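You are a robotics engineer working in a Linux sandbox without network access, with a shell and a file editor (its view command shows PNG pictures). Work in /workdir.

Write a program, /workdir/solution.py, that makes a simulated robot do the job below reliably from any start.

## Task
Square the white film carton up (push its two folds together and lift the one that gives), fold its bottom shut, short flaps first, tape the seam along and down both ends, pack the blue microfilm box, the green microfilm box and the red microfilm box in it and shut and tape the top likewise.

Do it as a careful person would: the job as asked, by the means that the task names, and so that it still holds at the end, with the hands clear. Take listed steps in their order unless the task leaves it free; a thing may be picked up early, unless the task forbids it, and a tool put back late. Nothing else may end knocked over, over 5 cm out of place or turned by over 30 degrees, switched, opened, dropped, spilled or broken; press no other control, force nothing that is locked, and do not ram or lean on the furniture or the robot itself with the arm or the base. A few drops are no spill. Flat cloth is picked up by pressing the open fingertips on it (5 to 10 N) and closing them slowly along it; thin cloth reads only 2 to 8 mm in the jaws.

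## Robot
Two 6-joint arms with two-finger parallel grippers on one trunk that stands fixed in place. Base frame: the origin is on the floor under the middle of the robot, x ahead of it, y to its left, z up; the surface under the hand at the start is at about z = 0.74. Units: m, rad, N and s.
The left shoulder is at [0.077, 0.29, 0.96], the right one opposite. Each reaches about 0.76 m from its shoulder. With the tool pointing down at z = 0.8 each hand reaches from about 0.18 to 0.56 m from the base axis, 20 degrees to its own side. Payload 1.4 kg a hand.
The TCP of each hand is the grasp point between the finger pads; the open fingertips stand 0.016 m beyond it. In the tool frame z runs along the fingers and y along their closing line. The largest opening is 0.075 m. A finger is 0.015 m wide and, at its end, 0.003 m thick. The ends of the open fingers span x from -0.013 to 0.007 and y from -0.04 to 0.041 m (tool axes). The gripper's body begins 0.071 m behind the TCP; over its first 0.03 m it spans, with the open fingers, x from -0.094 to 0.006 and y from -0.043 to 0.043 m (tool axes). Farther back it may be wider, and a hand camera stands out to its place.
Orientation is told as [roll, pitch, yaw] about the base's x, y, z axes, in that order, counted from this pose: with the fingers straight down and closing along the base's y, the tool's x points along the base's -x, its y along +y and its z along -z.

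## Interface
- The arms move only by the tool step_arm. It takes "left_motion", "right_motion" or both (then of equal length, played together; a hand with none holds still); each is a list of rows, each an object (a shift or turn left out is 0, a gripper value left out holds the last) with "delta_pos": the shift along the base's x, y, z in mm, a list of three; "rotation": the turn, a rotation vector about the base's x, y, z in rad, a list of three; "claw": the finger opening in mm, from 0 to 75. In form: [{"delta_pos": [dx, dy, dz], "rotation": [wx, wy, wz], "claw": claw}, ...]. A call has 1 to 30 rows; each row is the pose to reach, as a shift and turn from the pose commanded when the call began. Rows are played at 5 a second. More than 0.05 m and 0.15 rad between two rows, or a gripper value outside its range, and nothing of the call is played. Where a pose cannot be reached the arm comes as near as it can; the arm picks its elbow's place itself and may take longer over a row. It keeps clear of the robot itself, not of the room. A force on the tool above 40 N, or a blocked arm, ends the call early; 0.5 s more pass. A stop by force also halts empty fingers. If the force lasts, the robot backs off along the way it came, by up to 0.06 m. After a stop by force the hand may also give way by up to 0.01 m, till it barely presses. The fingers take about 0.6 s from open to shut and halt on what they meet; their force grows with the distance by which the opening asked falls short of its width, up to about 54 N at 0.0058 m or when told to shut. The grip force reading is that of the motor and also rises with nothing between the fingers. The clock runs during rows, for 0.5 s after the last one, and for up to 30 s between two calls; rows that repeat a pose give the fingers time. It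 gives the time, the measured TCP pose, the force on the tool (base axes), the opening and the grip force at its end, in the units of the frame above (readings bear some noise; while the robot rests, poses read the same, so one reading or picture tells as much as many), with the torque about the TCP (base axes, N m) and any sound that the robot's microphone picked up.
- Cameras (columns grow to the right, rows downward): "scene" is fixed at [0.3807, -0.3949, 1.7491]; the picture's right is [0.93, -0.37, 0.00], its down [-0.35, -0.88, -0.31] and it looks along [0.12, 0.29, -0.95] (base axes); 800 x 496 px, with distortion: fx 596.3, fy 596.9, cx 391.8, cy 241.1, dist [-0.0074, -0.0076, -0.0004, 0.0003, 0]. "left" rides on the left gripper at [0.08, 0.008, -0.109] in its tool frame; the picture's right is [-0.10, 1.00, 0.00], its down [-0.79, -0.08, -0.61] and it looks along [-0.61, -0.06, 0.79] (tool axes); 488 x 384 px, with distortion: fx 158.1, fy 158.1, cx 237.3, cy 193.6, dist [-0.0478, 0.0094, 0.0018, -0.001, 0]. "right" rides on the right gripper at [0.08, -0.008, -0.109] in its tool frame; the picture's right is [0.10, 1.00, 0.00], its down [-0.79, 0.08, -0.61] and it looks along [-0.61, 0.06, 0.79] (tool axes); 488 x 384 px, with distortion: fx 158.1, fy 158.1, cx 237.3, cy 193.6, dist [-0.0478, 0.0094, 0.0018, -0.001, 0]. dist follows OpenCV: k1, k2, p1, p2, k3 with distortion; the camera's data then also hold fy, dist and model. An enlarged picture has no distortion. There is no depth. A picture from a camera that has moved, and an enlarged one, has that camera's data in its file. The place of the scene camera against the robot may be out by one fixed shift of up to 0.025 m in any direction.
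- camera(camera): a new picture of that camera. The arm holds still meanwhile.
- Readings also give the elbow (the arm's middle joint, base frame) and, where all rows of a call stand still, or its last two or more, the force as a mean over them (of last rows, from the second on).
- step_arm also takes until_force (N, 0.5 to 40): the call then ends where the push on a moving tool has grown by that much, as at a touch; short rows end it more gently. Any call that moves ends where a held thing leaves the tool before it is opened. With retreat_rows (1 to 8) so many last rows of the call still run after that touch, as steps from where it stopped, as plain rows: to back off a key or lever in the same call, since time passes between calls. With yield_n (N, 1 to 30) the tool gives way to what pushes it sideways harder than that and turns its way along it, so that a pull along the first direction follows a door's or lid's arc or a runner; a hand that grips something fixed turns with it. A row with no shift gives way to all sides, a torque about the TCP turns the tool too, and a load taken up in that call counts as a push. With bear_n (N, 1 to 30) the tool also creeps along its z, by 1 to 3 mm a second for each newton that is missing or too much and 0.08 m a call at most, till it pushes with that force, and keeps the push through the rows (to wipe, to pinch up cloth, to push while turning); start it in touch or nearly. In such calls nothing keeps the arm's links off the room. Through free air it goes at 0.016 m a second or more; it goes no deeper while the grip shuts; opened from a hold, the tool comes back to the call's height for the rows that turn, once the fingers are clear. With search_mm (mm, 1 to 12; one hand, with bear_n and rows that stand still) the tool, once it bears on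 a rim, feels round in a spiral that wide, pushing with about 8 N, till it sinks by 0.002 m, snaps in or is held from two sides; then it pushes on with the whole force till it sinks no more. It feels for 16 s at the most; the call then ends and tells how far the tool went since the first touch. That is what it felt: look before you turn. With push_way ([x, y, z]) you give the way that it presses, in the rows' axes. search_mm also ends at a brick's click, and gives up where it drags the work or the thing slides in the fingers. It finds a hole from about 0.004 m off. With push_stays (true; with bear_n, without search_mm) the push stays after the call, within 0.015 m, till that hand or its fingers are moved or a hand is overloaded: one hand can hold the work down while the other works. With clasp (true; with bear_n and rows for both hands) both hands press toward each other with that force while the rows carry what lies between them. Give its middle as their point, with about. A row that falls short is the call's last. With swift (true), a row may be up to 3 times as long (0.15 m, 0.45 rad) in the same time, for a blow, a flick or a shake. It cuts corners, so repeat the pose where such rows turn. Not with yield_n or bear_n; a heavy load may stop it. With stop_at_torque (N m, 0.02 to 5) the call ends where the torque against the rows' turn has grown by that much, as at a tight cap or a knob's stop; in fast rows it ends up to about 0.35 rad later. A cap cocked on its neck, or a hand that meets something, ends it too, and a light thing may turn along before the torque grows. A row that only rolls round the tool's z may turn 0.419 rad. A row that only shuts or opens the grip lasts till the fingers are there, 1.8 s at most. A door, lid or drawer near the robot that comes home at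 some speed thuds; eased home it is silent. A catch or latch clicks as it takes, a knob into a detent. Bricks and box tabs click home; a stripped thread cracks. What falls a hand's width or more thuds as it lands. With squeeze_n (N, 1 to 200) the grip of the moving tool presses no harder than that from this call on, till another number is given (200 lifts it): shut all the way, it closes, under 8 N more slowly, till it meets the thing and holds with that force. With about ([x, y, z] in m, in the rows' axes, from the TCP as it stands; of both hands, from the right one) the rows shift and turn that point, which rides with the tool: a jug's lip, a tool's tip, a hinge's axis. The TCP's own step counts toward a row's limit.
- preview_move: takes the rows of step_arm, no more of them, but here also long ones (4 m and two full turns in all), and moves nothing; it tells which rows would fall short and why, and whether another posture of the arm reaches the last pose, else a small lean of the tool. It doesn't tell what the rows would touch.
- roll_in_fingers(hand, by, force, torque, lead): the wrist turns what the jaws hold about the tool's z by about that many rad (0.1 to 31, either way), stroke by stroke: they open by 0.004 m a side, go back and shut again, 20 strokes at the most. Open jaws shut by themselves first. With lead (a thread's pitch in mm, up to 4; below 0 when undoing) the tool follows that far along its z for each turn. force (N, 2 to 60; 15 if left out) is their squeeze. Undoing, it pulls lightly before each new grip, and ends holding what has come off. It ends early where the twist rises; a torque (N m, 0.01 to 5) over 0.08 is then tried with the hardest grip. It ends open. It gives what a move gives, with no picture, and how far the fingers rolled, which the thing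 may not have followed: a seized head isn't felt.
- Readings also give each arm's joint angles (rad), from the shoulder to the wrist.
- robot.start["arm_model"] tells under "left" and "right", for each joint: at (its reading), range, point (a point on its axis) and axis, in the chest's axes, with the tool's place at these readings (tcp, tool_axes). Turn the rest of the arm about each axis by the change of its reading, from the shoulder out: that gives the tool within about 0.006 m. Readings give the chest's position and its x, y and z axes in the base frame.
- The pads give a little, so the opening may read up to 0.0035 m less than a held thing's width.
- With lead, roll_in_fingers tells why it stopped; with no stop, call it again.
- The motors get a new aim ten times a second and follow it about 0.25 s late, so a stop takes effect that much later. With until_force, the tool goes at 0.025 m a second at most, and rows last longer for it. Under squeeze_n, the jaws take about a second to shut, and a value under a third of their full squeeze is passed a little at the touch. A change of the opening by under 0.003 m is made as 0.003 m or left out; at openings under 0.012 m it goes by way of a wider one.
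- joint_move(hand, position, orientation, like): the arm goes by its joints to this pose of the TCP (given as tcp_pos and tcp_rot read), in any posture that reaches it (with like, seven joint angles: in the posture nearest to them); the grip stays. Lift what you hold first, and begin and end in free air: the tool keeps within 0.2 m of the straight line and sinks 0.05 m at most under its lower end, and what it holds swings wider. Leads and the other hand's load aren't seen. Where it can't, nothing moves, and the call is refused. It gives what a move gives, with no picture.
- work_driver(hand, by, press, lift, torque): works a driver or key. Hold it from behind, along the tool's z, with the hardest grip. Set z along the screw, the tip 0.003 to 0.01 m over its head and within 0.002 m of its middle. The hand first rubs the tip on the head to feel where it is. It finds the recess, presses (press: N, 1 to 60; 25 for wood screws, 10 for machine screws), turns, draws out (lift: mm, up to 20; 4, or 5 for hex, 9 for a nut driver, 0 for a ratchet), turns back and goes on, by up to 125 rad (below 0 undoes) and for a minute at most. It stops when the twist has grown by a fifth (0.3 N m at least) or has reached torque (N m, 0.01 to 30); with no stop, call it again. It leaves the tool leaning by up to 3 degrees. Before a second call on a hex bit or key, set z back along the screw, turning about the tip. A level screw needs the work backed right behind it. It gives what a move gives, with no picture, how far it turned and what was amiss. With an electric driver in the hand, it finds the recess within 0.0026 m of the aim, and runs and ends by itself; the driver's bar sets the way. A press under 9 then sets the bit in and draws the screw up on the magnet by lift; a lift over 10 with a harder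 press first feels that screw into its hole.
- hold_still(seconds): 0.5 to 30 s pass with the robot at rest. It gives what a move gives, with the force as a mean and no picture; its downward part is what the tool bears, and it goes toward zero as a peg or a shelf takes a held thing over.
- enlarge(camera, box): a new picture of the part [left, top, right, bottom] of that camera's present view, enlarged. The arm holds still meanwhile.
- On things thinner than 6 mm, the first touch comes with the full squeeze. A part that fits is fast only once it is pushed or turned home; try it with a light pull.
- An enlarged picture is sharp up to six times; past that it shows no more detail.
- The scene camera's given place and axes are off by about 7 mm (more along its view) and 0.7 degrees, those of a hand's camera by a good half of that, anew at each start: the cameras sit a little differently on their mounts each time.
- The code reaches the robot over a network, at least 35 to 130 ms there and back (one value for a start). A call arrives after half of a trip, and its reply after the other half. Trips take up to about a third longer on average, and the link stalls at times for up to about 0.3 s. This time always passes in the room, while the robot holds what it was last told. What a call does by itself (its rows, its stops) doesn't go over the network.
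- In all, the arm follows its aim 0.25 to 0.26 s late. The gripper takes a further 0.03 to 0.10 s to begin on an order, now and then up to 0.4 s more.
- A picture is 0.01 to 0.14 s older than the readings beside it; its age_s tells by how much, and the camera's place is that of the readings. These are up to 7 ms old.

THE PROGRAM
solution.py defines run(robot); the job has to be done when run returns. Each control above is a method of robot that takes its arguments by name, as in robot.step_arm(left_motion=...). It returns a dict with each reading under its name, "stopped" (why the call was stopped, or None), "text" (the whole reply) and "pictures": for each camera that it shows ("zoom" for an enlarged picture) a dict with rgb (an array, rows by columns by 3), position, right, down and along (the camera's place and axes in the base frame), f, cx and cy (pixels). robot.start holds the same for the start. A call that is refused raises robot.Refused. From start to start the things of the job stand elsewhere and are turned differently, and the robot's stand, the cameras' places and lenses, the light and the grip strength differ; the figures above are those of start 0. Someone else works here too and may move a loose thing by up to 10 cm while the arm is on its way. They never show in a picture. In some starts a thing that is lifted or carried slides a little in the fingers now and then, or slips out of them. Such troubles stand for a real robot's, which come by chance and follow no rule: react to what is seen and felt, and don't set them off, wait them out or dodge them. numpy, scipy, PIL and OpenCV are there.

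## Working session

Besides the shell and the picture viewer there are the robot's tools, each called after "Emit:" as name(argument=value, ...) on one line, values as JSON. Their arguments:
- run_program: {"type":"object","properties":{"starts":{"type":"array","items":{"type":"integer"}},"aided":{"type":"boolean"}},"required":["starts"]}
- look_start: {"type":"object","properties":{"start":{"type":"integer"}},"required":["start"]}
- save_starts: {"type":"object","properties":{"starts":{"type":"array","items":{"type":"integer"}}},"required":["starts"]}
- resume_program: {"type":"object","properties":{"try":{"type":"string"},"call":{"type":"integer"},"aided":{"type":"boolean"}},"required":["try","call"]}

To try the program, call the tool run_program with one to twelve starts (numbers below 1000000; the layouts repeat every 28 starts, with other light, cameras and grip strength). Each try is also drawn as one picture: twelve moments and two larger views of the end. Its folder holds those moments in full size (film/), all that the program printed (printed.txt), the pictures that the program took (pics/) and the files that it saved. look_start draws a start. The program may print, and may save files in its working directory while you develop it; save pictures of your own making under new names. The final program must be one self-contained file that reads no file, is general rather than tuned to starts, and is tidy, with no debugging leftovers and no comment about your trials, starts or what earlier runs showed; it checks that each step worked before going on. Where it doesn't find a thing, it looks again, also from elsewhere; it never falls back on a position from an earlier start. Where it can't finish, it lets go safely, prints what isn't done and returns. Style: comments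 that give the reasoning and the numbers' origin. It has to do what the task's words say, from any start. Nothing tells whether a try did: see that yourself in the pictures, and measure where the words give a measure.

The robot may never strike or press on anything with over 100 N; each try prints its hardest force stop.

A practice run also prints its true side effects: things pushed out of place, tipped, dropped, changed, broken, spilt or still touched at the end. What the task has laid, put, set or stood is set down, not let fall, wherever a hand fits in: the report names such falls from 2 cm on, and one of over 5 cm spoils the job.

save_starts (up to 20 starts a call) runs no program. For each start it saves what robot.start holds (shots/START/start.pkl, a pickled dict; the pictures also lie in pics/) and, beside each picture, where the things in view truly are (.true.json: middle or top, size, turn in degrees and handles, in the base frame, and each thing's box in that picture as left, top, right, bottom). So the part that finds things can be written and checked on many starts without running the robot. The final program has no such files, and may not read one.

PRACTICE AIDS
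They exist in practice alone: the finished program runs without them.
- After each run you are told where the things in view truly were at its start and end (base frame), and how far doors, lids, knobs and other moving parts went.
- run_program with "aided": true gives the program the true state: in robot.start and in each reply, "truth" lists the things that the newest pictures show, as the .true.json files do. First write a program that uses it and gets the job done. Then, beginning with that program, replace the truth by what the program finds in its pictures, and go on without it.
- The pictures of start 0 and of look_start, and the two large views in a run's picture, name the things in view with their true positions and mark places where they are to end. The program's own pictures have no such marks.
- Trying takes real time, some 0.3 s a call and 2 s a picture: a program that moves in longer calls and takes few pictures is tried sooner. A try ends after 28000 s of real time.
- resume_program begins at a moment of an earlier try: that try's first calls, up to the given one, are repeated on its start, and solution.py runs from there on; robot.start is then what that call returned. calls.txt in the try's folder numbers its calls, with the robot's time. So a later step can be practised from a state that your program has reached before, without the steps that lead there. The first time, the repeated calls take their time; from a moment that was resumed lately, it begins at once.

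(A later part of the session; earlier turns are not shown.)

```bash
cd /workdir && cat p/30_things.py p/20_hands.py
```

```text
# ---------------------------------------------------------------- the things of the job
# Sizes are those of the job's own things, measured once from enlarged pictures.

TABLE = 0.74
LONG, WIDE, CARD = 0.12, 0.085, 0.0035     # half length and width between the inner faces; thickness
WALL, END_WALL, FLAP = 0.058, 0.0545, 0.085    # half heights of the long and short walls; flap length
OPEN, SHUT = (0, 0, 0, 0), (90, 90, 90, 90)    # flap angles: near, left, far, right
BOX = np.array([0.049, 0.02, 0.049])       # half sizes of a microfilm box
COLOURS = ("blue", "green", "red")
FLAT = 2.0                                 # degrees between the walls of the flat carton
JAWS_OPEN = 0.072
STRADDLE = 0.038                           # the opening with which one hand holds both long flaps down


@dataclass
class Carton:
    """The carton at a place on the table: x away from the robot, y along its length to the left.
    Lying, the place is under its lower long wall and the upper flaps face the robot."""
    place: np.ndarray
    standing: bool = False
    square: float = 90.0                   # angle between a long and a short wall
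    upper: tuple = OPEN
    lower: tuple = OPEN

    def middle(self):
        """The frame in the middle of the tube, z toward the upper flaps."""
        if self.standing:
            return self.place @ pose(EZ * (WALL + (FLAP if self.lower == OPEN else CARD)))
        a = rad(self.square)
        return self.place @ pose([0, -WIDE * math.cos(a), WIDE * math.sin(a) + CARD], rot(EY, -np.pi / 2))

    def top(self):
        """The frame in the middle of the opening, at the height of the long flaps' creases."""
        return self.middle() @ pose(EZ * WALL)

    def plates(self):
        """Walls and flaps as boxes: a pose and half sizes each."""
        a, middle, plates = rad(self.square), self.middle(), {}
        across = WIDE * np.array([math.sin(a), -math.cos(a), 0])
        corners = [-across - LONG * EY, -across + LONG * EY, across + LONG * EY, across - LONG * EY]
        for i in range(4):
            p, q = corners[i], corners[(i + 1) % 4]
            along, half, height = unit(q - p), np.linalg.norm(q - p) / 2, (WALL, END_WALL)[i % 2]
            out = np.cross(EZ, along)
            plates["wall %d" % i] = (middle @ pose((p + q + out * CARD) / 2, axes(out, along)),
                                     [half, height, CARD / 2])
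            for end, angles in ((1, self.upper), (-1, self.lower)):
                c, s = math.cos(rad(angles[i])), math.sin(rad(angles[i]))
                way, face = end * EZ * c - out * s, out * c + end * EZ * s
                centre = (p + q + way * FLAP + face * CARD) / 2 + end * EZ * height
                plates["flap %d %d" % (i, end)] = (middle @ pose(centre, axes(face, along)),
                                                   [half, FLAP / 2, CARD / 2])
        return plates


# The tape gun's frame, as it lies: x from the handle to the roller, z up. The tape leaves toward +y.
ROLLER, ROLLER_R = np.array([0.141, -0.05, 0.0]), 0.0125
ROLL, ROLL_R = np.array([0.034, 0.0075, 0.0]), 0.055
HANDLE_Y, GUN_HALF = -0.017, np.array([0.154, 0.063, 0.029])
HANDLE = (pose([-0.092, HANDLE_Y, 0]), (0.0615, 0.011, 0.015))
GUN_BALLS = np.array([(x, HANDLE_Y, 0, 0.016) for x in np.linspace(-0.14, -0.03, 6)]
                     + [(*(ROLL + 0.03 * rot(EZ, a)[:, 0]), 0.029) for a in np.arange(8) * np.pi / 4]
                     + [(x, y, z, 0.0125) for x, y in ((0.141, -0.05), (0.137, -0.03), (0.11, -0.028))
                        for z in (-0.016, 0.016)])
BOX_BALLS = np.array([(x, 0, z, 0.02) for x in np.linspace(-0.032, 0.032, 3) for z in np.linspace(-0.029, 0.029, 3)])


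@dataclass(frozen=True)
class Kind:
    """What is needed to find, grip and carry a loose thing."""
    title: str
    hand: str
    lookouts: list                         # where that hand looks for it; None is the scene camera
    blocks: list                           # its shape as an obstacle
    balls: np.ndarray                      # and as a load
    width: float                           # in the jaws
    squeeze: float
    weight: float
    middle: tuple = (0, 0, 0)


KINDS = {colour: Kind(colour + " box", "left", [None, (0.36, 0.22, 1.0), (0.42, 0.04, 1.02), (0.4, 0.4, 1.0)],
                      [(np.eye(4), BOX)], BOX_BALLS, 0.04, 20, 1.5) for colour in COLOURS}
KINDS["gun"] = Kind("tape gun", "right", [(0.42, -0.5, 0.96), (0.32, -0.42, 1.0), (0.42, -0.6, 0.96), None],
                    [(pose([0.066, 0, 0]), (0.088, *GUN_HALF[1:])), HANDLE], GUN_BALLS, 0.022, 200, 4.3, (0.02, 0, 0))


def leaning(side, lean, pitch=0.0, turn=0.0):
    """Fingers down and closing along x, the wrist leaning toward the side's end (+1 left) and back toward
    the robot by pitch, all turned about the vertical. The camera is on the left. Angles in degrees."""
    down = [0, -side * math.sin(rad(lean)), -math.cos(rad(lean))]
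    return rot(EZ, rad(turn)) @ rot(EY, -rad(pitch)) @ axes(down, EY)


def on_flap(out, crease, angle, r):
    """A point on a flap's outer face, r from its crease, with the flap's direction and outward normal."""
    c, s = math.cos(rad(angle)), math.sin(rad(angle))
    way, face = EZ * c - out * s, out * c + EZ * s
    return crease + way * r + face * CARD, way, face


def creaser(side, angle):
    """Shut fingertips on the middle of a short flap. The left hand has its slanted side toward the flap,
    so it must lean farther to stay clear of it."""
    out = side * EY
    point, _, face = on_flap(out, out * LONG - EZ * CARD, angle, 0.06)
    lean = np.interp(angle, [0, 105], [58, 34] if side > 0 else [35, 20])
    return tip_pose(point + 0.0015 * face, leaning(side, lean, 15 if side > 0 else 25))


def presser(height):
    """The right gripper with its slanted side level, which is long enough to lie on both short flaps."""
    z = rot(EZ, rad(2)) @ rot(EX, -rad(49.5)) @ EY
    return tip_pose([-0.034, 0.066, height], axes(z, EZ), (-0.006, 0, 0.016))


def flap_grip(flip, pitch):
    """The left jaws from above on the middle of the left short flap, the wrist back toward the robot."""
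    return pose([0, LONG + CARD / 2, FLAP - 0.02], rot(EY, -rad(pitch)) @ axes(-EZ, flip * EX))


def far_grip(angle):
    """The left jaws round the left edge of the far flap. They point nearly along its crease, so that
    folding it is mostly a roll of the wrist."""
    point, way, face = on_flap(EX, EX * WIDE, angle, 0.052)
    return pose(point - face * CARD / 2 + EY * 0.103, axes(-way * math.cos(rad(70)) - EY * math.sin(rad(70)), -way))


def anchor(angle, lift=0.0):
    """The right fingertips on the far flap."""
    point, _, face = on_flap(EX, EX * WIDE, angle, 0.045)
    return tip_pose(point + face * lift - EY * 0.06, leaning(-1, 18, 18))


def holder(angle, lift=0.0):
    """The left hand, open by STRADDLE, with its near fingertip on the near flap. When that is shut, the
    other fingertip is on the far flap."""
    point, _, face = on_flap(-EX, -EX * WIDE, angle, WIDE - 0.018)
    R = leaning(1, 36, np.interp(angle, [0, 90], [15, 0]), 22)
    return tip_pose(point + face * lift + EY * 0.078, R, TIP - np.sign(R[0, 1]) * EY * (STRADDLE / 2 + 0.001))


def steadier(lift=0.0):
    """The shut left fingertips on the lid, turned so that the left arm passes above the right one."""
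    return tip_pose([-0.045, 0.06, CARD + lift], leaning(1, 11, 25) @ rot(EZ, -np.pi / 2))


def clasp(side):
    """A shut hand's tips at the origin, on an end wall. They only bite within 30 degrees of its normal;
    within that, slant and pitch are those that leave each wrist the most room."""
    slant, pitch = np.radians((66, 30) if side > 0 else (65, 40))
    z = rot(EY, pitch) @ [math.cos(slant), -side * math.sin(slant), 0]
    return tip_pose(np.zeros(3), axes(z, -side * EY), (0.005, 0, 0.016))


def gun_grip(flip, x, lean=0):
    """The tool in the gun's frame, from above on the handle; flip 1 has the camera toward the roller.
    With a lean the wrist stays back toward the handle's end."""
    return backed(pose([x, HANDLE_Y, 0], rot(EY, -rad(lean)) @ axes(-EZ, flip * EX)), -0.008)


def box_grip(flip, x=0.0, lean=0, tilt=0, depth=0.014):
    """The tool in a box's frame (x along it, z up), on its two large faces and depth below its top."""
    return pose([x, 0, BOX[2] - depth], rot(EX, rad(tilt)) @ rot(EY, -rad(lean)) @ axes(-EZ, flip * EX))


def gun_at(y, z, lean):
    """The gun's pose with its roller over the seam, the handle leaning to the left by lean degrees."""
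    return tip_pose([0, y, z], axes(-EX, -rot(EX, -rad(lean)) @ EZ), ROLLER)


# ---------------------------------------------------------------- moving

ARM_GAP = 0.03                             # the robot refuses to bring its arms much nearer to each other
NO_BALLS = np.zeros((0, 4))


class Hands:
    """Both arms: what they were last told, where they are, and moves along lines or round obstacles."""

    def __init__(self, robot):
        self.robot = robot
        self.reply = robot.start
        self.arm = {h: Arm(robot.start, h) for h in HANDS}
        self.aim = {h: self.at(h) for h in HANDS}
        self.load = {h: NO_BALLS for h in HANDS}               # balls of what is carried, in the tool frame
        self.weight = {h: [] for h in HANDS}                   # and its weight as a load

    def obstacles(self):
        return {}

    def at(self, hand):
        turn = Rotation.from_euler("xyz", self.reply[hand + "_tcp_rot"]).as_matrix()
        return pose(self.reply[hand + "_tcp_pos"], turn @ DOWN)

    def joints(self, hand):
        return np.array(self.reply[hand + "_joint angles"])[JOINTS]

    def width(self, hand):
        return self.reply[hand + "_width"]

    def shape(self, hand, opening=None):
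        return np.vstack([gripper_balls(self.width(hand) if opening is None else opening), self.load[hand]])

    def carry(self, hand, grip=None, balls=NO_BALLS, weight=0.0, middle=(0, 0, 0)):
        """Note what a hand holds; grip is the tool's pose in the thing's frame."""
        back = np.eye(4) if grip is None else inv(grip)
        self.load[hand] = np.c_[app(back, balls[:, :3]), balls[:, 3]]
        self.weight[hand] = [(app(back, middle), -weight * EZ)]

    def pushing(self, hand, T, force=(0, 0, 0), at=TIP):
        """The aim with which the tool rests at T, bears what it carries and pushes with this force."""
        return self.arm[hand].against(T, self.weight[hand] + [(at, -np.asarray(force, float))])

    def wait(self, seconds):
        self.reply = self.robot.hold_still(seconds=seconds)

    def go(self, left=None, right=None, step=0.03, turn=0.1, claw=None, rest=0, **options):
        """Straight moves through one pose or a list of them for each hand, by step and turn a row, with
        `rest` still rows at the end. claw gives openings in m."""
        claw = claw or {}
        ways = {h: [self.aim[h]] + (T if isinstance(T, list) else [T])
                for h, T in zip(HANDS, (left, right)) if T is not None}
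        count = max([len(w) for w in ways.values()] + [2])
        ways.update({h: [self.aim[h]] * count for h in claw if h not in ways})
        rows = []
        for k in range(count - 1):
            n = max(1, math.ceil(max(max(np.divide(apart(w[k], w[k + 1]), (step, turn))) for w in ways.values())))
            rows += [{h: between(w[k], w[k + 1], (i + 1) / n) for h, w in ways.items()} for i in range(n)]
        rows += rows[-1:] * rest
        while rows:
            motion = {h + "_motion": [{"delta_pos": (1e3 * (row[h][:3, 3] - self.aim[h][:3, 3])).tolist(),
                                       "rotation": rotvec(row[h][:3, :3] @ self.aim[h][:3, :3].T).tolist(),
                                       **({"claw": 1e3 * claw[h]} if h in claw else {})} for row in rows[:30]]
                      for h in ways}
            self.reply = self.robot.step_arm(**motion, **options)
            why = self.reply["stopped"] or ("out of reach" if "out of reach" in self.reply["text"] else None)
            if why is None:
                self.aim.update(rows[:30][-1])
                rows = rows[30:]
                continue
            # After a stop the robot counts on from where the tools are.
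            self.aim.update({h: self.at(h) for h in ways})
            if "left the tool" not in why or any(len(self.load[h]) for h in ways):
                raise Failed("a move was cut short: " + why)
            # A flap sliding off an empty hand counts as a lost load, too; that move simply goes on.
            rows = rows[int(re.search(r"row (\d+)", why).group(1)) - 1:]
            rows = [{h: between(self.aim[h], rows[0][h], f) for h in ways} for f in (0.33, 0.67)] + rows

    def move(self, hand, poses, claw=None, **options):
        self.go(**{hand: poses}, claw=None if claw is None else {hand: claw}, **options)

    def jaws(self, hand, opening, **options):
        self.go(claw={hand: opening}, rest=2, **options)

    def relax(self, hand):
        """Stop pushing: aim at where the tool is."""
        self.move(hand, self.pushing(hand, self.at(hand)), step=0.01)

    def catch_up(self, ends):
        """Soft arms trail what friction holds back, so add what these hands still lack of their ends."""
        for _ in range(3):
            self.go(**{h: moved(self.aim[h], (T - self.at(h))[:3, 3] * [1, 1, 0]) for h, T in ends.items()},
                    step=0.006, rest=2)

    def room(self, ignore=()):
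        return Room({name: box for name, box in self.obstacles().items() if not name.startswith(tuple(ignore))})

    def clearance(self, hand, poses, shape, room, margin=0.06):
        """The least gap to the obstacles over these poses; -1 if one of them is out of reach."""
        joints = []
        for T in poses:
            joints.append(self.arm[hand].ik(T, margin))
            if joints[-1] is None:
                return -1.0
        return min(room.gaps(self.arm[hand].balls(q, shape)).min() for q in joints)

    def withdraw(self, hand, claw=None):
        self.travel(hand, pose([0.3, SIDE[hand] * 0.4, 1.0], rot(EY, -rad(15)) @ DOWN), claw)

    def travel(self, hand, goal, claw=None, ignore=(), margin=0.025, step=0.04):
        """Bring one hand to a pose, round the obstacles and the other arm."""
        arm, other = self.arm[hand], OTHER[hand]
        goal = self.pushing(hand, goal)
        start, end = arm.ik(self.aim[hand], -0.01), arm.ik(goal, 0.0)
        if end is None:
            raise Failed("a pose is out of the %s arm's reach" % hand)
        start = self.joints(hand) if start is None else start
        room = self.room(ignore)
        shape = self.shape(hand) if claw is None else np.vstack([self.shape(hand), gripper_balls(claw)])
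        fellow = self.arm[other].balls(self.joints(other), self.shape(other))[::2]

        def gaps(q):
            balls = arm.balls(q, shape)
            return np.append(room.gaps(balls), ball_gap(balls[::2], fellow) - ARM_GAP)

        # What is nearer than the margin at either end may be passed as near as that, but only near that end.
        ends = [(q, np.minimum(gaps(q), margin) - 0.003) for q in (start, end)]

        def free(q):
            need = np.min([least + 0.06 * np.abs(q - there).max() for there, least in ends], axis=0)
            return np.all(gaps(q) > np.minimum(need, margin - 0.003))

        way = find_way(start, end, free, np.maximum(arm.lo + 0.05, [-1.6, -1, 0.4, -2, 0, -3]), arm.hi - 0.05)
        if way is None:
            raise Failed("no free way for the %s arm" % hand)
        poses = []
        for a, b in zip(way, way[1:]):
            n = int(max(np.abs(b - a).max() / 0.09, apart(arm.fk(a), arm.fk(b))[0] / (0.8 * step))) + 1
            poses += [arm.fk(a + (b - a) * (i + 1) / n) for i in range(n)] + [arm.fk(b)]
        self.move(hand, poses[:-1], claw, step=step + 0.008, turn=0.145)
```

```bash
cd /workdir && cat p/00_geo.py p/10_arm.py p/50_carry.py
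```

```text
import math
import re
from dataclasses import dataclass, replace
import cv2
import numpy as np
from scipy.optimize import least_squares
from scipy.spatial.transform import Rotation

EX, EY, EZ = np.eye(3)
DOWN = np.diag([-1.0, 1.0, -1.0])          # tool axes at roll = pitch = yaw = 0
HANDS = ("left", "right")
SIDE = {"left": 1.0, "right": -1.0}        # sign of y on each hand's own side
OTHER = {"left": "right", "right": "left"}
TIP = np.array([0.0, 0.0, 0.016])          # fingertips in the tool frame
rad = np.radians


class Failed(Exception):
    """A step that did not work."""


# ---------------------------------------------------------------- geometry

def unit(v):
    v = np.asarray(v, float)
    return v / np.linalg.norm(v)


def rot(axis, angle):
    return cv2.Rodrigues(unit(axis) * angle)[0]


def rotvec(R):
    return Rotation.from_matrix(R).as_rotvec()


def pose(p, R=np.eye(3)):
    T = np.eye(4)
    T[:3, :3], T[:3, 3] = R, p
    return T


def inv(T):
    return pose(-T[:3, :3].T @ T[:3, 3], T[:3, :3].T)


def app(T, points):
    return np.asarray(points, float) @ T[:3, :3].T + T[:3, 3]


def axes(z, x):
    """The rotation whose z is as given and whose x is as near to the given one as can be."""
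    z = unit(z)
    x = unit(np.asarray(x, float) - z * np.dot(x, z))
    return np.column_stack([x, np.cross(z, x), z])


def tip_pose(p, R, tip=TIP):
    """The tool pose that brings the tool's point `tip` to p."""
    return pose(np.asarray(p, float) - R @ np.asarray(tip, float), R)


def moved(T, shift):
    return pose(T[:3, 3] + shift, T[:3, :3])


def raised(T, height):
    return moved(T, EZ * height)


def backed(T, distance):
    return moved(T, -T[:3, 2] * distance)


def between(A, B, f):
    turn = rotvec(B[:3, :3] @ A[:3, :3].T)
    return pose(A[:3, 3] + f * (B[:3, 3] - A[:3, 3]), cv2.Rodrigues(turn * f)[0] @ A[:3, :3])


def apart(A, B):
    """Distance and angle between two poses."""
    cosine = (np.trace(A[:3, :3].T @ B[:3, :3]) - 1) / 2
    return np.linalg.norm(A[:3, 3] - B[:3, 3]), math.acos(min(1.0, max(-1.0, cosine)))


def wrap(angle, period=2 * np.pi):
    return (angle + period / 2) % period - period / 2


def flat_pose(x, y, yaw, z=0.0):
    return pose([x, y, z], rot(EZ, yaw))


def yaw_of(T):
    return math.atan2(T[1, 0], T[0, 0])


# ---------------------------------------------------------------- the arms

JOINTS = [0, 1, 3, 4, 5, 6]                # of the seven readings the third is a fixed dummy
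STIFFNESS = np.array([300, 350, 350, 17, 13.5, 11.5])     # N m / rad: joint torque over lag, as read


class Arm:
    """Kinematics from robot.start: a yaw joint, three parallel pitch joints, a wrist yaw and a roll."""

    def __init__(self, start, hand):
        model = start["arm_model"][hand]
        chest = pose(start["chest position"], np.array(start["chest axes"]).T)
        self.at = np.array(model["at"])[JOINTS]
        self.axis = np.array([unit(chest[:3, :3] @ model["axis"][i]) for i in JOINTS])
        self.point = app(chest, np.array(model["point"])[JOINTS])
        self.lo, self.hi = np.array(model["range"])[JOINTS].T
        tool = np.array(model["tool_axes"])
        self.tool = chest @ pose(model["tcp"], axes(tool[2], tool[0]))
        # The last two axes meet in the wrist point, which is fixed in the tool and lies in the arm's plane.
        self.point[4] += self.axis[4] * np.dot(self.point[5] - self.point[4], self.axis[4])
        self.wrist = app(inv(self.tool), self.point[4])
        self.heading = math.atan2(*(self.point[3] - self.point[0])[1::-1])
        plane = (self.point - self.point[0]) @ rot(EZ, self.heading)
        self.shoulder = plane[1, [0, 2]]
        links = np.diff(plane[1:5, [0, 2]], axis=0)
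        self.length, self.slope = np.hypot(*links.T), np.arctan2(links[:, 1], links[:, 0])
        self.sense = -np.sign(self.axis[1:4] @ rot(EZ, self.heading)[:, 1])

    def chain(self, q):
        """The tool's pose, and the joints' places and axes."""
        T, points, directions = np.eye(4), [], []
        for axis, point, turn in zip(self.axis, self.point, q - self.at):
            points.append(T[:3, :3] @ point + T[:3, 3])
            directions.append(T[:3, :3] @ axis)
            R = cv2.Rodrigues(axis * turn)[0]
            T = T @ pose(point - R @ point, R)
        return T @ self.tool, np.array(points), np.array(directions)

    def fk(self, q):
        return self.chain(q)[0]

    def ik(self, T, margin=0.02):
        """The joint angles for a tool pose, or None if any comes nearer to its stop than margin."""
        wrist = app(T, self.wrist) - self.point[0]
        heading = math.atan2(wrist[1], wrist[0])
        along = T[:3, 2] @ rot(EZ, heading)
        pitch = math.atan2(along[2], along[0])
        r = math.hypot(wrist[0], wrist[1]) - self.shoulder[0] - self.length[2] * math.cos(pitch)
        h = wrist[2] - self.shoulder[1] - self.length[2] * math.sin(pitch)
        a, b = self.length[:2]
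        cosine = (r * r + h * h - a * a - b * b) / (2 * a * b)
        if abs(cosine) > 0.985:            # a straight elbow has no stiffness along the arm to plan on
            return None
        bend = math.acos(cosine)
        upper = math.atan2(h, r) + math.atan2(b * math.sin(bend), a + b * cosine)
        change = wrap(np.array([upper, upper - bend, pitch]) - self.slope)
        q = self.at.copy()
        q[0] += wrap(heading - self.heading) * np.sign(self.axis[0, 2])
        q[1:4] += self.sense * wrap(np.diff(change, prepend=0.0))
        if np.any(q[:4] < self.lo[:4] + margin) or np.any(q[:4] > self.hi[:4] - margin):
            return None
        # What is left of the orientation is a turn about the fifth axis and then one about the sixth.
        rest = self.tool[:3, :3] @ self.fk(q)[:3, :3].T @ T[:3, :3] @ self.tool[:3, :3].T
        five, six = self.axis[4:]
        turn = math.atan2(np.dot(np.cross(six, rest @ six), five), np.dot(six, rest @ six))
        rest = rot(five, -turn) @ rest
        q[4] += turn
        q[5] = wrap(q[5] + math.atan2(np.dot(np.cross(five, rest @ five), six), np.dot(five, rest @ five)))
        return q if np.all(q > self.lo + margin) and np.all(q < self.hi - margin) else None

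    def against(self, T, loads):
        """The pose to ask for so that the tool comes to rest at T under these loads, each a point of the
        tool and the force on it. The joints give like springs, so this also sets the force of a push."""
        q = self.ik(T, -1.0)
        if q is None:
            raise Failed("a pose is out of reach")
        _, points, directions = self.chain(q)
        torque = sum((np.cross(app(T, at) - points, force) * directions).sum(1) for at, force in loads)
        return self.fk(q - torque / STIFFNESS)

    def balls(self, q, on_tool):
        """The arm and what rides on its tool, as rows of x, y, z, radius."""
        T, joint, _ = self.chain(q)
        links = [np.c_[np.linspace(joint[i], joint[i + 1], n), np.full(n, radius)]
                 for i, n, radius in ((3, 3, 0.04), (2, 8, 0.04), (1, 7, 0.045))]
        return np.vstack([np.c_[app(T, on_tool[:, :3]), on_tool[:, 3]]] + links)


def gripper_balls(opening):
    """The gripper in its own frame, as the hand and scene cameras show it: wedge-shaped fingers, flat on
    the +x side and slanted on the other, then the rail, the motor, the wrist and the camera on its stalk."""
    balls = []
    for z in (0.016, 0.006, -0.005, -0.018, -0.032, -0.046, -0.06):
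        slant = np.interp(-z, [-0.016, 0.03, 0.06], [-0.006, -0.045, -0.095])
        thick = np.interp(-z, [-0.016, 0.009, 0.065], [0.003, 0.007, 0.026])
        for x in np.linspace(slant, 0.007, int((0.007 - slant) / 0.022) + 2):
            balls += [(x, s * (opening / 2 + t), z, 0.0) for s in (-1, 1) for t in (0.0, thick)]
    balls += [(x, y, -0.081, 0.012) for x in np.linspace(-0.085, -0.005, 5) for y in np.linspace(-0.033, 0.033, 4)]
    balls += [(-0.044, 0, z, 0.032) for z in (-0.11, -0.135, -0.167)]
    balls += [(x, 0, -0.122, 0.01) for x in (0.0, 0.02, 0.04, 0.06)] + [(0.087, 0, -0.12, 0.02)]
    return np.array(balls)


class Room:
    """Obstacles as boxes, each a pose and its half sizes."""

    def __init__(self, boxes):
        self.names = list(boxes)
        self.R = np.array([T[:3, :3] for T, _ in boxes.values()])
        self.middle = np.array([T[:3, 3] for T, _ in boxes.values()])
        self.half = np.array([half for _, half in boxes.values()], float)

    def gaps(self, balls):
        """How far each box is from the nearest ball."""
        d = np.abs((balls[None, :, :3] - self.middle[:, None]) @ self.R) - self.half[:, None]
        return (np.linalg.norm(np.maximum(d, 0), axis=2) + np.minimum(d.max(2), 0) - balls[:, 3]).min(1)


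def ball_gap(a, b):
    return (np.linalg.norm(a[:, None, :3] - b[None, :, :3], axis=2) - a[:, 3:] - b[:, 3]).min()


def find_way(start, goal, free, lo, hi):
    """Joint angles leading from start to goal through free postures: straight if that is free, else by
    two trees grown toward each other (RRT-connect), and then with its corners cut."""
    def clear(a, b):
        n = int(np.abs(b - a).max() / 0.04) + 1
        order = sorted(range(1, n + 1), key=lambda i: -(i & -i))      # coarse to fine, to fail early
        return all(free(a + (b - a) * i / n) for i in order)

    def grow(tree, target):
        i = int(np.argmin(np.linalg.norm(np.array([path[-1] for path in tree]) - target, axis=1)))
        step = target - tree[i][-1]
        q = tree[i][-1] + step * min(1.0, 0.35 / max(np.abs(step).max(), 1e-9))
        if not clear(tree[i][-1], q):
            return None
        tree.append(tree[i] + [q])
        return q

    if clear(start, goal):
        return [start, goal]
    dice = np.random.default_rng(0)
    trees = [[start]], [[goal]]
    for k in range(1500):
        one, other = trees[k % 2], trees[1 - k % 2]
        around = start + (goal - start) * dice.random()
        q = grow(one, np.clip(around + dice.normal(0, 0.4 + k / 600, 6), lo, hi))
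        met = q
        while met is not None:
            met = grow(other, q)
            if met is not None and np.allclose(met, q):
                way = trees[0][-1] + trees[1][-1][-2::-1]
                for _ in range(40):
                    i, j = sorted(dice.integers(0, len(way), 2))
                    if j > i + 1 and clear(way[i], way[j]):
                        way = way[:i + 1] + way[j:]
                return way
    return None




# ---------------------------------------------------------------- taking and setting down

HOVER = 0.065                              # from here the hand's camera shows the whole thing between the fingers
# Grips in the order of preference. Far things are only reached with a leaning or tilted hand.
GUN_GRIPS = [gun_grip(-1, x, lean) for lean in (0, 15, 30, 45) for x in (-0.07, -0.1)]
TAPING_GRIP = gun_grip(1, -0.05)           # near the roll, so that the roller's lever on the wrist is short
# For packing, the hand is straight and set toward the camera's side, which must pass outside the near flap.
PACKING_GRIPS = [box_grip(flip, 0.018 * flip) for flip in (1, -1)]
BOX_GRIPS = [box_grip(flip, x, lean, tilt, 0.02) for tilt in (0, 10, -10, 20, -20, 30, -30, 40, -40)
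             for lean in (0, 20, -20, 40, -40, 60, -60) for x in (0, -0.022, 0.022) for flip in (1, -1)]


class Carrier(Eyes):
    """Takes loose things and sets them down."""

    def __init__(self, robot):
        super().__init__(robot)
        self.held = {}                     # hand: name, grip and where the thing was taken from

    def fits(self, name, T, grip, room, least=0.012):
        """Whether the open hand can come down to this grip on the thing at T, and lift it."""
        poses = [T @ grip, backed(T @ grip, HOVER), raised(T @ grip, 0.03)]
        return self.clearance(KINDS[name].hand, poses, gripper_balls(JAWS_OPEN), room, 0.08) > least

    def take(self, name, choose):
        """Grip a thing as choose(pose) says and lift it a little. The hand's camera has the last word on
        where it is, as it may have been moved while the arm was on its way."""
        kind = KINDS[name]
        hand = kind.hand
        for _ in range(6):
            if name not in self.loose:
                self.find(name)
            before = self.loose[name]
            grip = choose(before)
            self.travel(hand, backed(before @ grip, HOVER), JAWS_OPEN, margin=0.02)
            seen = spot(self.view(hand), name, before)
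            log("    take", name, xy_yaw(before), seen is not None and xy_yaw(seen))  #D
            if seen is None:
                del self.loose[name]
                continue
            self.loose[name] = seen
            shift, turn = apart(before, seen)
            if shift > 0.035 or turn > rad(20):
                continue
            T = self.loose[name] = between(before, seen, 0.9 if name == "gun" else 0.6)
            self.move(hand, [backed(T @ grip, HOVER - 0.015), T @ grip], step=0.012, turn=0.06, rest=1)
            self.jaws(hand, 0.0, squeeze_n=kind.squeeze)
            self.wait(0.5)
            log("    width", self.width(hand))  #D
            if not -0.006 < self.width(hand) - kind.width < 0.016:
                self.jaws(hand, JAWS_OPEN)
                self.move(hand, backed(T @ grip, HOVER), step=0.02)
                continue
            self.held[hand] = name, grip, self.loose.pop(name)
            self.carry(hand, grip, kind.balls, kind.weight, kind.middle)
            self.move(hand, self.pushing(hand, raised(T @ grip, 0.03)), step=0.01, rest=2)
            self.check_grip(hand)
            return
        raise Failed("the %s could not be gripped" % kind.title)

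    def check_grip(self, hand):
        kind = KINDS[self.held[hand][0]]
        if self.width(hand) < kind.width - 0.008:
            raise Failed("the %s has slipped out of the fingers" % kind.title)

    def set_down(self, hand, T):
        """Stand what the hand holds at T. It aims 3 mm low, so that the thing rests before the jaws open."""
        name, grip, _ = self.held[hand]
        self.travel(hand, raised(T @ grip, 0.03), margin=0.02, step=0.03)
        self.check_grip(hand)
        self.move(hand, self.pushing(hand, raised(T @ grip, -0.003)), step=0.008, rest=2)
        self.release(hand)
        self.move(hand, T @ grip, JAWS_OPEN, rest=3)
        self.loose[name] = T
        self.move(hand, backed(T @ grip, HOVER), step=0.02)

    def release(self, hand):
        del self.held[hand]
        self.carry(hand)

    def shift(self, name, grips, places, then=lambda: None):
        """Move a thing to the first of these places to which one of the grips can bring it."""
        chosen = []

        def choose(T):
            room = self.room([name])
            chosen[:] = self.plan_shift(name, T, grips, places, room) or self.plan_shift(name, T, grips, places, room, 0.003)
            if not chosen:
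                raise Failed("no grip reaches the " + KINDS[name].title)
            return chosen[0]

        self.take(name, choose)
        then()
        self.set_down(KINDS[name].hand, chosen[1])

    def plan_shift(self, name, T, grips, places, room, least=0.012):
        for grip in grips:
            if self.fits(name, T, grip, room, least):
                for place in places:
                    if self.fits(name, place, grip, room, least):
                        return grip, place
        return ()

    def free_at(self, name, T, room, gap):
        balls = KINDS[name].balls
        return room.gaps(np.c_[app(T, balls[:, :3]), balls[:, 3]]).min() > gap
```

```bash
cd /workdir && cat p/35_view.py p/40_eyes.py
```

```text
# ---------------------------------------------------------------- pictures

CORNERS = np.array([(x, y, z) for x in (-1, 1) for y in (-1, 1) for z in (-1, 1)], float)


def block(T, half):
    return app(T, CORNERS * half)


def drum(middle, radius, half):
    return np.array([middle + radius * rot(EZ, a)[:, 0] + z * EZ
                     for a in np.arange(20) * np.pi / 10 for z in (-half, half)])


def placed(parts):
    return lambda T: [app(T, part) for part in parts]


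def grown(mask, pixels):
    """A mask made larger by so many pixels, or smaller if below zero."""
    disc = cv2.getStructuringElement(cv2.MORPH_ELLIPSE, (2 * abs(pixels) + 1,) * 2)
    return (cv2.dilate if pixels > 0 else cv2.erode)(mask.astype(np.uint8), disc) > 0


def patches(mask, least):
    """The pixels of each connected patch of at least that many, the largest first."""
    _, labels, stats, _ = cv2.connectedComponentsWithStats(mask.astype(np.uint8))
    area = stats[1:, cv2.CC_STAT_AREA]
    return [np.argwhere(labels == i + 1)[:, ::-1] for i in np.argsort(-area) if area[i] >= least]


class View:
    """A picture freed of its distortion and sorted into colours.

    Colours are told by two log ratios, blue to red and green to both, which shade does not change. They
    are counted from the table's, which takes out the camera's cast. On that scale card and labels lie at
    (-0.45, 0), the boxes at (0.6, 0), (-0.2, 0.5) and (-1.6, -0.5), and tape at (-1.65, 0.1); the limits
    below lie about halfway between."""

    def __init__(self, picture, fix, bare):
        """bare(view) gives pixels that should mostly show the bare table."""
        self.K = np.array([[picture["f"], 0, picture["cx"]], [0, picture.get("fy", picture["f"]), picture["cy"]],
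                           [0, 0, 1]])
        self.T = fix @ pose(picture["position"], axes(picture["along"], picture["right"]))
        rgb = cv2.undistort(picture["rgb"], self.K, np.array(picture.get("dist", np.zeros(5)), float))
        rgb = cv2.GaussianBlur(rgb.astype(np.float32), (0, 0), 0.7)
        self.light = rgb.max(2)
        self.shape = self.light.shape
        self.x, self.y, _ = self.on_level(np.dstack(np.indices(self.shape)[::-1]), TABLE).transpose(2, 0, 1)
        red, green, blue = np.log(rgb + 6).transpose(2, 0, 1)
        values = np.dstack([blue - red, green - (red + blue) / 2, self.light])
        sample = values[bare(self) & (self.light > 50)]
        if len(sample) < 300:
            raise Failed("the table is not in view")
        sample = sample[np.abs(sample[:, 0] - np.percentile(sample[:, 0], 75)) < 0.2]      # the bluer part
        u, v, light = (values - np.median(sample, 0) * [1, 1, 0]).transpose(2, 0, 1)
        light /= np.median(sample[:, 2])
        lit, plain = light > 0.22, np.abs(v) < 0.14
        self.blueness = u
        self.colour = {"table": lit & plain & (u > -0.23) & (u < 0.3),
                       "white": (light > 0.42) & plain & (u < -0.23) & (u > -0.9),
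                       "blue": lit & plain & (u > 0.36),
                       "green": lit & (v > 0.24) & (u > -0.8),
                       "red": lit & (v < -0.22) & (u < -0.7),
                       "orange": lit & (v > -0.2) & (u < -1.0)}
        # The floor is as pale as card and the furniture as brown as tape, so only the table's outline counts.
        near = (self.x > 0.1) & (self.x < 1.2) & (np.abs(self.y) < 1.1)
        found = patches(grown(self.colour["table"] & near, -2), 100)
        if not found:
            raise Failed("the table is not in view")
        self.outline = cv2.convexHull(np.vstack([p for p in found if len(p) > len(found[0]) / 30]))[:, 0]
        self.open = self.fill(self.outline)

    def fill(self, pixels):
        return cv2.fillConvexPoly(np.zeros(self.shape, np.uint8), cv2.convexHull(pixels), 1) > 0

    def px(self, points):
        c = (np.asarray(points, float) - self.T[:3, 3]) @ self.T[:3, :3]
        return c[..., :2] / np.maximum(c[..., 2:], 0.01) * self.K[[0, 1], [0, 1]] + self.K[:2, 2]

    def on_level(self, pixels, z):
        """Where the rays through these pixels come down to the height z."""
        flat = (np.asarray(pixels, float) - self.K[:2, 2]) / self.K[[0, 1], [0, 1]]
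        rays = flat @ self.T[:3, :2].T + self.T[:3, 2]
        return self.T[:3, 3] + rays * (z - self.T[2, 3]) / np.minimum(rays[..., 2:], -1e-3)

    def cover(self, parts):
        """The pixels that these convex parts fill."""
        mask = np.zeros(self.shape, np.uint8)
        for part in parts:
            corners = np.rint(16 * np.clip(self.px(part), -2000, 2000)).astype(np.int32)
            cv2.fillConvexPoly(mask, cv2.convexHull(corners), 1, shift=4)
        return mask.view(bool)

    def cover_balls(self, balls, extra):
        mask = np.zeros(self.shape, np.uint8)
        depth = (balls[:, :3] - self.T[:3, 3]) @ self.T[:3, 2]
        for (u, v), radius, d in zip(self.px(balls[:, :3]), balls[:, 3], depth):
            if d > 0.05:
                cv2.circle(mask, (int(u), int(v)), int((radius + extra) * self.K[0, 0] / d), 1, -1)
        return mask.view(bool)

    def votes(self, wanted, hidden=False, doubtful=False):
        """+1 where a pixel speaks for a thing of the wanted colours, -1 where the table shows, else 0."""
        plus = np.any([self.colour[name] for name in wanted], axis=0) & self.open & np.logical_not(doubtful)
        return (plus.astype(np.float32) - self.colour["table"]) * np.logical_not(hidden)

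    def total(self, votes, parts):
        corners = [np.clip(self.px(part), -2000, 2000) for part in parts]
        every = np.vstack(corners)
        low = np.maximum(every.min(0), 0).astype(int)
        high = np.maximum(every.max(0) + 2, 0).astype(int)
        votes = votes[low[1]:high[1], low[0]:high[0]]
        if not votes.size:
            return 0.0
        mask = np.zeros(votes.shape, np.uint8)
        for c in corners:
            cv2.fillConvexPoly(mask, cv2.convexHull(np.rint(16 * (c - low)).astype(np.int32)), 1, shift=4)
        return cv2.mean(votes, mask)[0] * cv2.countNonZero(mask)

    def area(self, part):
        return cv2.contourArea(cv2.convexHull(self.px(part).astype(np.float32))) + 1

    def match(self, votes, parts):
        """Shares of the parts' outline where the picture bears it out, and where it speaks against it."""
        inside = self.cover(parts)
        width = max(2, int(math.sqrt(inside.sum()) / 30))
        rim, ring = grown(inside, -width) & ~grown(inside, -2 * width), grown(inside, 2 * width) & ~grown(inside, width)
        if rim.sum() < 20 or ring.sum() < 20:
            return 0.0, 1.0
        return (min((votes[rim] > 0).mean(), (votes[ring] < 0).mean()),
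                (votes[rim] < 0).mean() + (votes[ring] > 0).mean())


def climb(score, start, steps, rounds=5):
    """The best score near start and where it is, in steps that are halved from round to round. Each step
    from start costs a few pixels' worth, so that what the picture can't tell stays as it was."""
    start, steps = np.array(start, float), np.array(steps, float)
    best, value = start, score(start)
    moves = [s * e for e in np.diag(steps) for s in (-1, 1)]
    moves += [a + b for a in moves[:2] for b in moves[2:4]]
    for halving in range(rounds):
        better = True
        while better:
            better = False
            for move in moves:
                trial = best + move / 2 ** halving
                result = score(trial) - 3 * np.linalg.norm((trial - start) / steps)
                if result > value:
                    best, value, better = trial, result, True
    return value, best


def xy_yaw(T):
    return np.array([T[0, 3], T[1, 3], yaw_of(T)])


def fit_pose(view, terms, guesses, rounds=5):
    """The pose on a level, starting from each of the guesses, at which the parts of all terms (pairs of
    votes and a function giving the parts for a pose) gather the most votes."""
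    z = guesses[0][2, 3]

    def score(p):
        T = flat_pose(*p, z)
        return sum(view.total(votes, parts(T)) for votes, parts in terms)

    rough = max((climb(score, xy_yaw(T), (0.016, 0.016, 0.16), 2) for T in guesses), key=lambda r: r[0])[1]
    return flat_pose(*climb(score, rough, (0.008, 0.008, 0.08), rounds)[1], z)


def find_tips(view, empty, T):
    """The pixel at which the shut fingertips of a tool, read to be at T, truly show; None if unsure.
    Fingers are what is no longer blue over the table, or far darker than any shadow over card."""
    wedge = app(T, [(x, s * half, z) for z, slant, half in ((0.016, -0.0035, 0.002), (0, -0.019, 0.004))
                    for x in (slant, 0.007) for s in (-1, 1)])
    tip = view.px(app(T, TIP))
    along = unit(tip - view.px(T[:3, 3]))
    mm = view.K[0, 0] / np.linalg.norm(app(T, TIP) - view.T[:3, 3]) / 1000

    def end(pixels):
        reach = pixels @ along
        middle = pixels[reach > reach.max() - 5 * mm].mean(0)
        return middle + along * (reach.max() - middle @ along)

    blue, card = grown(empty.colour["table"], -1), empty.colour["white"] & empty.open
    fingers = blue & (view.blueness < empty.blueness - 0.12) | card & (view.light < 0.62 * empty.light)
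    # The camera may be out by 25 + 7 mm, and by 0.7 degrees at a metre.
    near = cv2.circle(np.zeros(view.shape, np.uint8), tip.astype(int), int(75 * mm), 1, -1) > 0
    found = patches(grown(grown(fingers & near, 1), -1), 150 * mm * mm)
    if not found:
        return None
    point = end(found[0])
    ahead = cv2.circle(np.zeros(view.shape, np.uint8), point.astype(int), int(8 * mm), 1, -1) > 0
    if (near & (blue | card))[ahead].mean() < 0.9:
        return None
    return tip + point - end(np.argwhere(view.cover([wedge]))[:, ::-1]) + 0.5 * along


def camera_fix(view, points, pixels):
    """The shift and turn of a camera that best explains these sightings. The spreads are the maker's for
    the camera (15 mm, 0.7 degrees) and 3 mm for where the fingertips truly are."""
    eye = view.T[:3, 3]

    def fix(p):
        R = cv2.Rodrigues(p[3:])[0]
        return pose(eye + p[:3] - R @ eye, R)

    def misfit(p):
        scale = np.linalg.norm(points - eye, axis=1, keepdims=True) / view.K[0, 0]
        errors = (view.px(app(inv(fix(p)), points)) - pixels) * scale
        return np.r_[errors.ravel() / 0.003, p[:3] / 0.015, p[3:] / rad(0.5)]

    return fix(least_squares(misfit, np.zeros(6), x_scale=0.01, loss="soft_l1", f_scale=2.0).x)


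# ---------------------------------------------------------------- finding things

LABEL = block(pose(EZ * BOX[2]), (0.042, 0.0135, 0))
GUN_PARTS = [drum(ROLL, ROLL_R, 0.024), block(*HANDLE)]
LEAFLET = {"sheet": (pose([-0.02, 0, 0.1325], rot(EY, rad(30))), (0.002, 0.21, 0.153)),
           "foot": (pose([0, 0, 0.001]), (0.0965, 0.21, 0.001))}
WORK_AREA = np.array([(x, y, TABLE + 0.03) for x in np.linspace(0.25, 0.65, 5) for y in np.linspace(-0.5, 0.35, 8)])
LEAFLET_PARTS = [block(*plate) for plate in LEAFLET.values()]


def carton_parts(carton):
    return [block(*plate) for plate in carton.plates().values()]


def turned(x, y, z, count, period):
    return [flat_pose(x, y, period * k / count, z) for k in range(count)]


def spot_box(view, colour, level=TABLE):
    """The pose of the upright box of this colour, or None. It has a white label on its top and on each
    large face. Glare can take the colour out of the top, so the labels count most."""
    def labels(T):
        facing = np.sign(np.dot(view.T[:3, 3] - T[:3, 3], T[:3, 1]))
        return [app(T, LABEL), block(T @ pose([0, facing * BOX[1], 0.008]), (0.041, 0, 0.026))]

    own, white = view.colour[colour], view.colour["white"]
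    _, numbers, stats, _ = cv2.connectedComponentsWithStats(white.astype(np.uint8), connectivity=4)
    best, found = 0.25, None
    for patch in patches(grown(grown(own, 4), -4), 40)[:3]:
        spots = [view.on_level(patch.mean(0), level + height)[:2] for height in (BOX[2], 2 * BOX[2])]
        if not (0.1 < spots[0][0] < 0.9 and -0.3 < spots[0][1] < 0.8):      # farther right lies the red gun
            continue
        # A label is white amid the colour, or a small patch of white beside it; carton and floor are large.
        guesses = [T for spot in spots for T in turned(*spot, level + BOX[2], 6, np.pi)]
        hull, size = view.fill(patch), view.area(block(guesses[0], BOX))
        label = white & (hull | (stats[numbers, cv2.CC_STAT_AREA] < size) & grown(hull, int(size ** 0.5 / 2)))
        body = (1.5 * own - 0.5 * view.colour["table"] - 0.3 * white).astype(np.float32)
        T = fit_pose(view, [(body, placed([block(np.eye(4), BOX)])),
                            (np.where(label, 1.5, -1.0).astype(np.float32) - body, labels)], guesses, 4)
        top, whole = view.cover([app(T, LABEL)]), view.cover([block(T, BOX)])
        if top.sum() > 50 and grown(whole, 3)[patch[:, 1], patch[:, 0]].mean() > 0.7:
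            quality = white[top].mean() - white[grown(top, 3) & ~grown(top, 1)].mean()
            quality *= min(1.0, own[whole].mean() / 0.15)
            if quality > best:
                best, found = quality, T
    return found


def spot_gun(view):
    """The pose of the tape gun lying on its side, by its orange roll and red handle, or None."""
    votes = view.votes(["orange", "red"])
    best, found = 0.3, None
    for patch in patches(grown((votes > 0) & view.colour["orange"], 2), 300)[:3]:
        hub = view.on_level(cv2.convexHull(patch)[:, 0], TABLE + 0.04).mean(0)
        guesses = [T @ pose(-ROLL) for T in turned(*hub[:2], TABLE + GUN_HALF[2], 16, 2 * np.pi)]
        T = fit_pose(view, [(votes, placed(GUN_PARTS[:1])), (2 * votes, placed(GUN_PARTS[1:]))], guesses, 4)
        quality = min(view.total(votes, [part]) / view.area(part) for part in (app(T, p) for p in GUN_PARTS))
        if quality > best:
            best, found = quality, T
    return found


def spot(view, name, near=None):
    """The pose of a loose thing, or None. A box is the same turned round, so it is told as near to `near`."""
    if name == "gun":
        return spot_gun(view)
    T = spot_box(view, name)
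    if T is not None and near is not None and np.dot(T[:3, 0], near[:3, 0]) < 0:
        return T @ flat_pose(0, 0, np.pi)
    return T


def sight_gaps(eye, points, balls):
    """By how much the line of sight from each point to the eye passes the nearest ball."""
    way = (eye - points) / np.linalg.norm(eye - points, axis=1, keepdims=True)
    d = balls[None, :, :3] - points[:, None]
    along = np.maximum((d * way[:, None]).sum(2, keepdims=True), 0)
    return (np.linalg.norm(d - along * way[:, None], axis=2) - balls[:, 3]).min(1)


class Eyes(Hands):
    """Where the things are, and the looking that keeps this up to date."""

    def __init__(self, robot):
        super().__init__(robot)
        self.eye = np.array(robot.start["pictures"]["scene"]["position"])
        self.fix = np.eye(4)               # from the scene camera's given pose to its true one
        self.front = self.left_edge = 0.38     # till measured: what the table covers in any case
        self.carton = self.leaflet = None
        self.loose = {}                    # poses of the gun and of the boxes, by colour, while on the table

    def things(self):
        """Everything known to be on the table, as boxes."""
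        things = {"%s %d" % (name, i): (T @ at, half) for name, T in self.loose.items()
                  for i, (at, half) in enumerate(KINDS[name].blocks)}
        if self.leaflet is not None:
            things.update({"leaflet " + name: (self.leaflet @ T, half) for name, (T, half) in LEAFLET.items()})
        if self.carton is not None:
            things.update({"carton " + name: plate for name, plate in self.carton.plates().items()})
        return things

    def obstacles(self):
        fixed = {"table": (pose([0.7, 0, TABLE - 0.05]), (0.54, 1, 0.05)),
                 "stand": (pose([0, 0, TABLE - 0.05]), (0.2, 0.7, 0.05)),
                 "trunk": (pose([-0.1, 0, 1.0]), (0.1, 0.1, 0.8))}
        if self.carton is None:            # nothing is located yet: keep above the boxes' height and near
            fixed["unknown"] = (pose([0.7, 0, TABLE]), (0.54, 1, 2 * BOX[2] + 0.005))
            fixed["beyond"] = (pose([0.85, 0, TABLE]), (0.25, 1, 0.3))
        return {**fixed, **self.things()}

    def arm_balls(self):
        return np.vstack([self.arm[h].balls(self.joints(h), self.shape(h)) for h in HANDS])

    def view(self, camera="scene"):
        picture = self.robot.camera(camera=camera)["pictures"][camera]
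        return View(picture, self.fix if camera == "scene" else np.eye(4), self.bare)

    def bare(self, view):
        on_table = (view.x > self.front + 0.02) & (view.x < 0.85) & (view.y < self.left_edge - 0.02) & (view.y > -0.7)
        return on_table & ~view.cover([block(*box) for box in self.things().values()])

    def carton_votes(self, view):
        """Votes for card, leaving out the arms and the other things. The arms' white covers are wider than
        the balls that stand for them, so white near an arm doesn't count."""
        others = view.cover([block(*box) for name, box in self.things().items() if not name.startswith("carton")])
        arms = self.arm_balls()
        return view.votes(["white", "orange"], grown(others, 3) | view.cover_balls(arms, 0.008), grown(others, 12)
                          | view.cover_balls(arms[arms[:, 3] >= 0.04], 0.04) | view.cover_balls(arms, 0.018))

    def step_aside(self, points=WORK_AREA, hands=HANDS):
        """Swing each of these arms to where it hides the fewest of the points from the scene camera."""
        for hand in hands:
            def hiding(q):
                return (sight_gaps(self.eye, points, self.arm[hand].balls(q, self.shape(hand))) < 0.025).mean()

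            places = [pose(self.arm[hand].point[0] * [1, 1, 0], rot(EZ, SIDE[hand] * rad(heading)))
                      @ pose([0.22, 0, 1.02], DOWN) for heading in (45, 70, 100)]
            shares = [hiding(self.arm[hand].ik(T)) for T in places]
            if hiding(self.joints(hand)) > min(shares) + 0.05:
                self.travel(hand, places[int(np.argmin(shares))])

    def calibrate(self):
        """Correct the scene camera's pose by showing it the fingertips over the places of the work."""
        self.step_aside()
        empty = self.view()
        plain = cv2.blur((empty.colour["table"] | empty.colour["white"] & empty.open).astype(np.float32), (51, 51))
        body = gripper_balls(0.0)
        points, pixels = [], []
        for hand, across in (("left", (0.28, 0.12, -0.04)), ("right", (-0.06, -0.2, -0.34))):
            for y in across:
                # Of the places about there, take one with a plain background, and turn the tips into view.
                places = np.array([(x, y + dy, 0.88) for x in (0.44, 0.4, 0.36) for dy in (0, -0.04, 0.04)])
                u, v = np.clip(empty.px(places), 0, np.array(empty.shape[::-1]) - 1).astype(int).T
                place = places[np.argmax(np.minimum(plain[v, u], 0.97))]
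                poses = [tip_pose(place, axes(rot(EZ, rad(heading)) @ rot(EY, rad(45)) @ EX, EZ) @ rot(EZ, rad(roll)))
                         for heading in range(-90, 91, 30) for roll in (0, -90, 90)]
                poses = [T for T in poses if self.clearance(hand, [T], body, self.room(), 0.1) > 0.015]
                if not poses:
                    continue
                self.travel(hand, max(poses, key=lambda T: sight_gaps(self.eye, place[None], self.arm[hand].balls(
                    self.arm[hand].ik(T), body[body[:, 2] < -0.05]))[0]), 0.0)
                self.wait(0.5)
                pixel = find_tips(self.view(), empty, self.at(hand))
                if pixel is not None:
                    points.append(app(self.at(hand), TIP))
                    pixels.append(pixel)
            self.step_aside(hands=[hand])
        if len(points) < 2:
            raise Failed("the scene camera does not show the fingertips")
        self.fix = camera_fix(empty, np.array(points), np.array(pixels))

    def read_table(self, view):
        """The table's edges, the flat carton and the leaflet: the near and the far one of two pale patches."""
        outline = view.on_level(view.outline, TABLE)
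        self.front, self.left_edge = min(outline[:, 0].min(), 0.38), max(outline[:, 1].max(), 0.38)
        votes = self.carton_votes(view)
        pale = [view.on_level(patch, TABLE)[:, :2] for patch in patches(grown(grown(votes > 0, 2), -7), 2500)]
        pale.sort(key=lambda patch: patch[:, 0].mean())
        if not pale:
            raise Failed("the carton is not in view")
        if len(pale) > 1:
            far = np.vstack(pale[1:])
            guesses = [flat_pose(far[:, 0].min() + 0.1, np.median(far[:, 1]) + dy, 0, TABLE) for dy in (-0.08, 0, 0.08)]
            near = view.cover([np.c_[pale[0], np.full(len(pale[0]), TABLE)]])
            self.leaflet = fit_pose(view, [(votes * ~grown(near, 10), placed(LEAFLET_PARTS))], guesses)
        # Flat, the carton reaches from its lower long wall to the right, so its middle lies WIDE to that side.
        middle, (width, height), angle = cv2.minAreaRect(pale[0].astype(np.float32))
        yaw = wrap(rad(angle + 90 * (width > height)), np.pi)
        self.carton = Carton(flat_pose(*middle, yaw, TABLE) @ pose(EY * WIDE), square=FLAT)

    def fit_carton(self, view, shapes, wide=False):
        """Of these cartons, the one that fits the picture best when shifted and turned on the table."""
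        votes = self.carton_votes(view)
        fitted = []
        for carton in shapes:
            parts = carton_parts(replace(carton, place=np.eye(4)))
            guesses = [carton.place @ flat_pose(0, 0, turn) for turn in ((0, -0.3, 0.3) if wide else (0,))]
            fitted.append(replace(carton, place=fit_pose(view, [(votes, placed(parts))], guesses)))
        best = max(fitted, key=lambda carton: view.total(votes, carton_parts(carton)))
        return best, view.match(votes, carton_parts(best))

    def find_carton(self, *shapes, hands=HANDS):
        """Take a clear look at the carton, which has its known shape or one of those given."""
        shapes = shapes or [self.carton]
        for points in (np.vstack(carton_parts(shapes[0])), WORK_AREA):
            self.step_aside(points, hands)
            view = self.view()
            carton, (borne_out, gainsaid) = self.fit_carton(view, shapes, True)
            log("    carton", xy_yaw(carton.place), carton.square, carton.standing, round(borne_out, 2), round(gainsaid, 2))  #D
            if borne_out > 0.3 and gainsaid < 0.25:
                self.carton = carton
                return view
        raise Failed("the carton is not seen as it should be")

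    def check_carton(self):
        """With the hands about to touch it, make sure that nobody has moved the carton meanwhile."""
        view = self.view()
        votes, fitted = self.carton_votes(view), self.fit_carton(view, [self.carton])[0]
        gain = view.total(votes, carton_parts(fitted)) - view.total(votes, carton_parts(self.carton))
        shift, turn = apart(fitted.place, self.carton.place)
        log("    check", round(shift, 3), round(turn, 3), round(gain))  #D
        if (shift > 0.012 or turn > rad(4)) and gain > 200:      # pixels; a tenth of the outline, 6 px wide
            raise Failed("the carton has moved")

    def find(self, name):
        """Look for a loose thing: a box with the scene camera first, then from above with a hand's. The
        gun lies where the scene picture ends."""
        hand = KINDS[name].hand
        self.loose.pop(name, None)
        for place in KINDS[name].lookouts:
            if place is None:
                self.step_aside()
            else:
                R = rot(EZ, SIDE[hand] * rad(20)) @ rot(EY, -rad(15)) @ axes(-EZ, -SIDE[hand] * EY)
                self.travel(hand, pose(place, R), JAWS_OPEN)
            T = spot(self.view(hand if place else "scene"), name)
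            if T is not None:
                self.loose[name] = T
                return
        raise Failed("the %s is not to be seen" % KINDS[name].title)

    def check_boxes(self, view):
        """Follow boxes that have been moved: those where the table now shows in their place."""
        for colour in COLOURS:
            if colour in self.loose:
                inside = grown(view.cover([block(self.loose[colour], BOX)]), -3)
                if (view.colour["table"] & inside).sum() > 0.3 * inside.sum():
                    self.find(colour)
```

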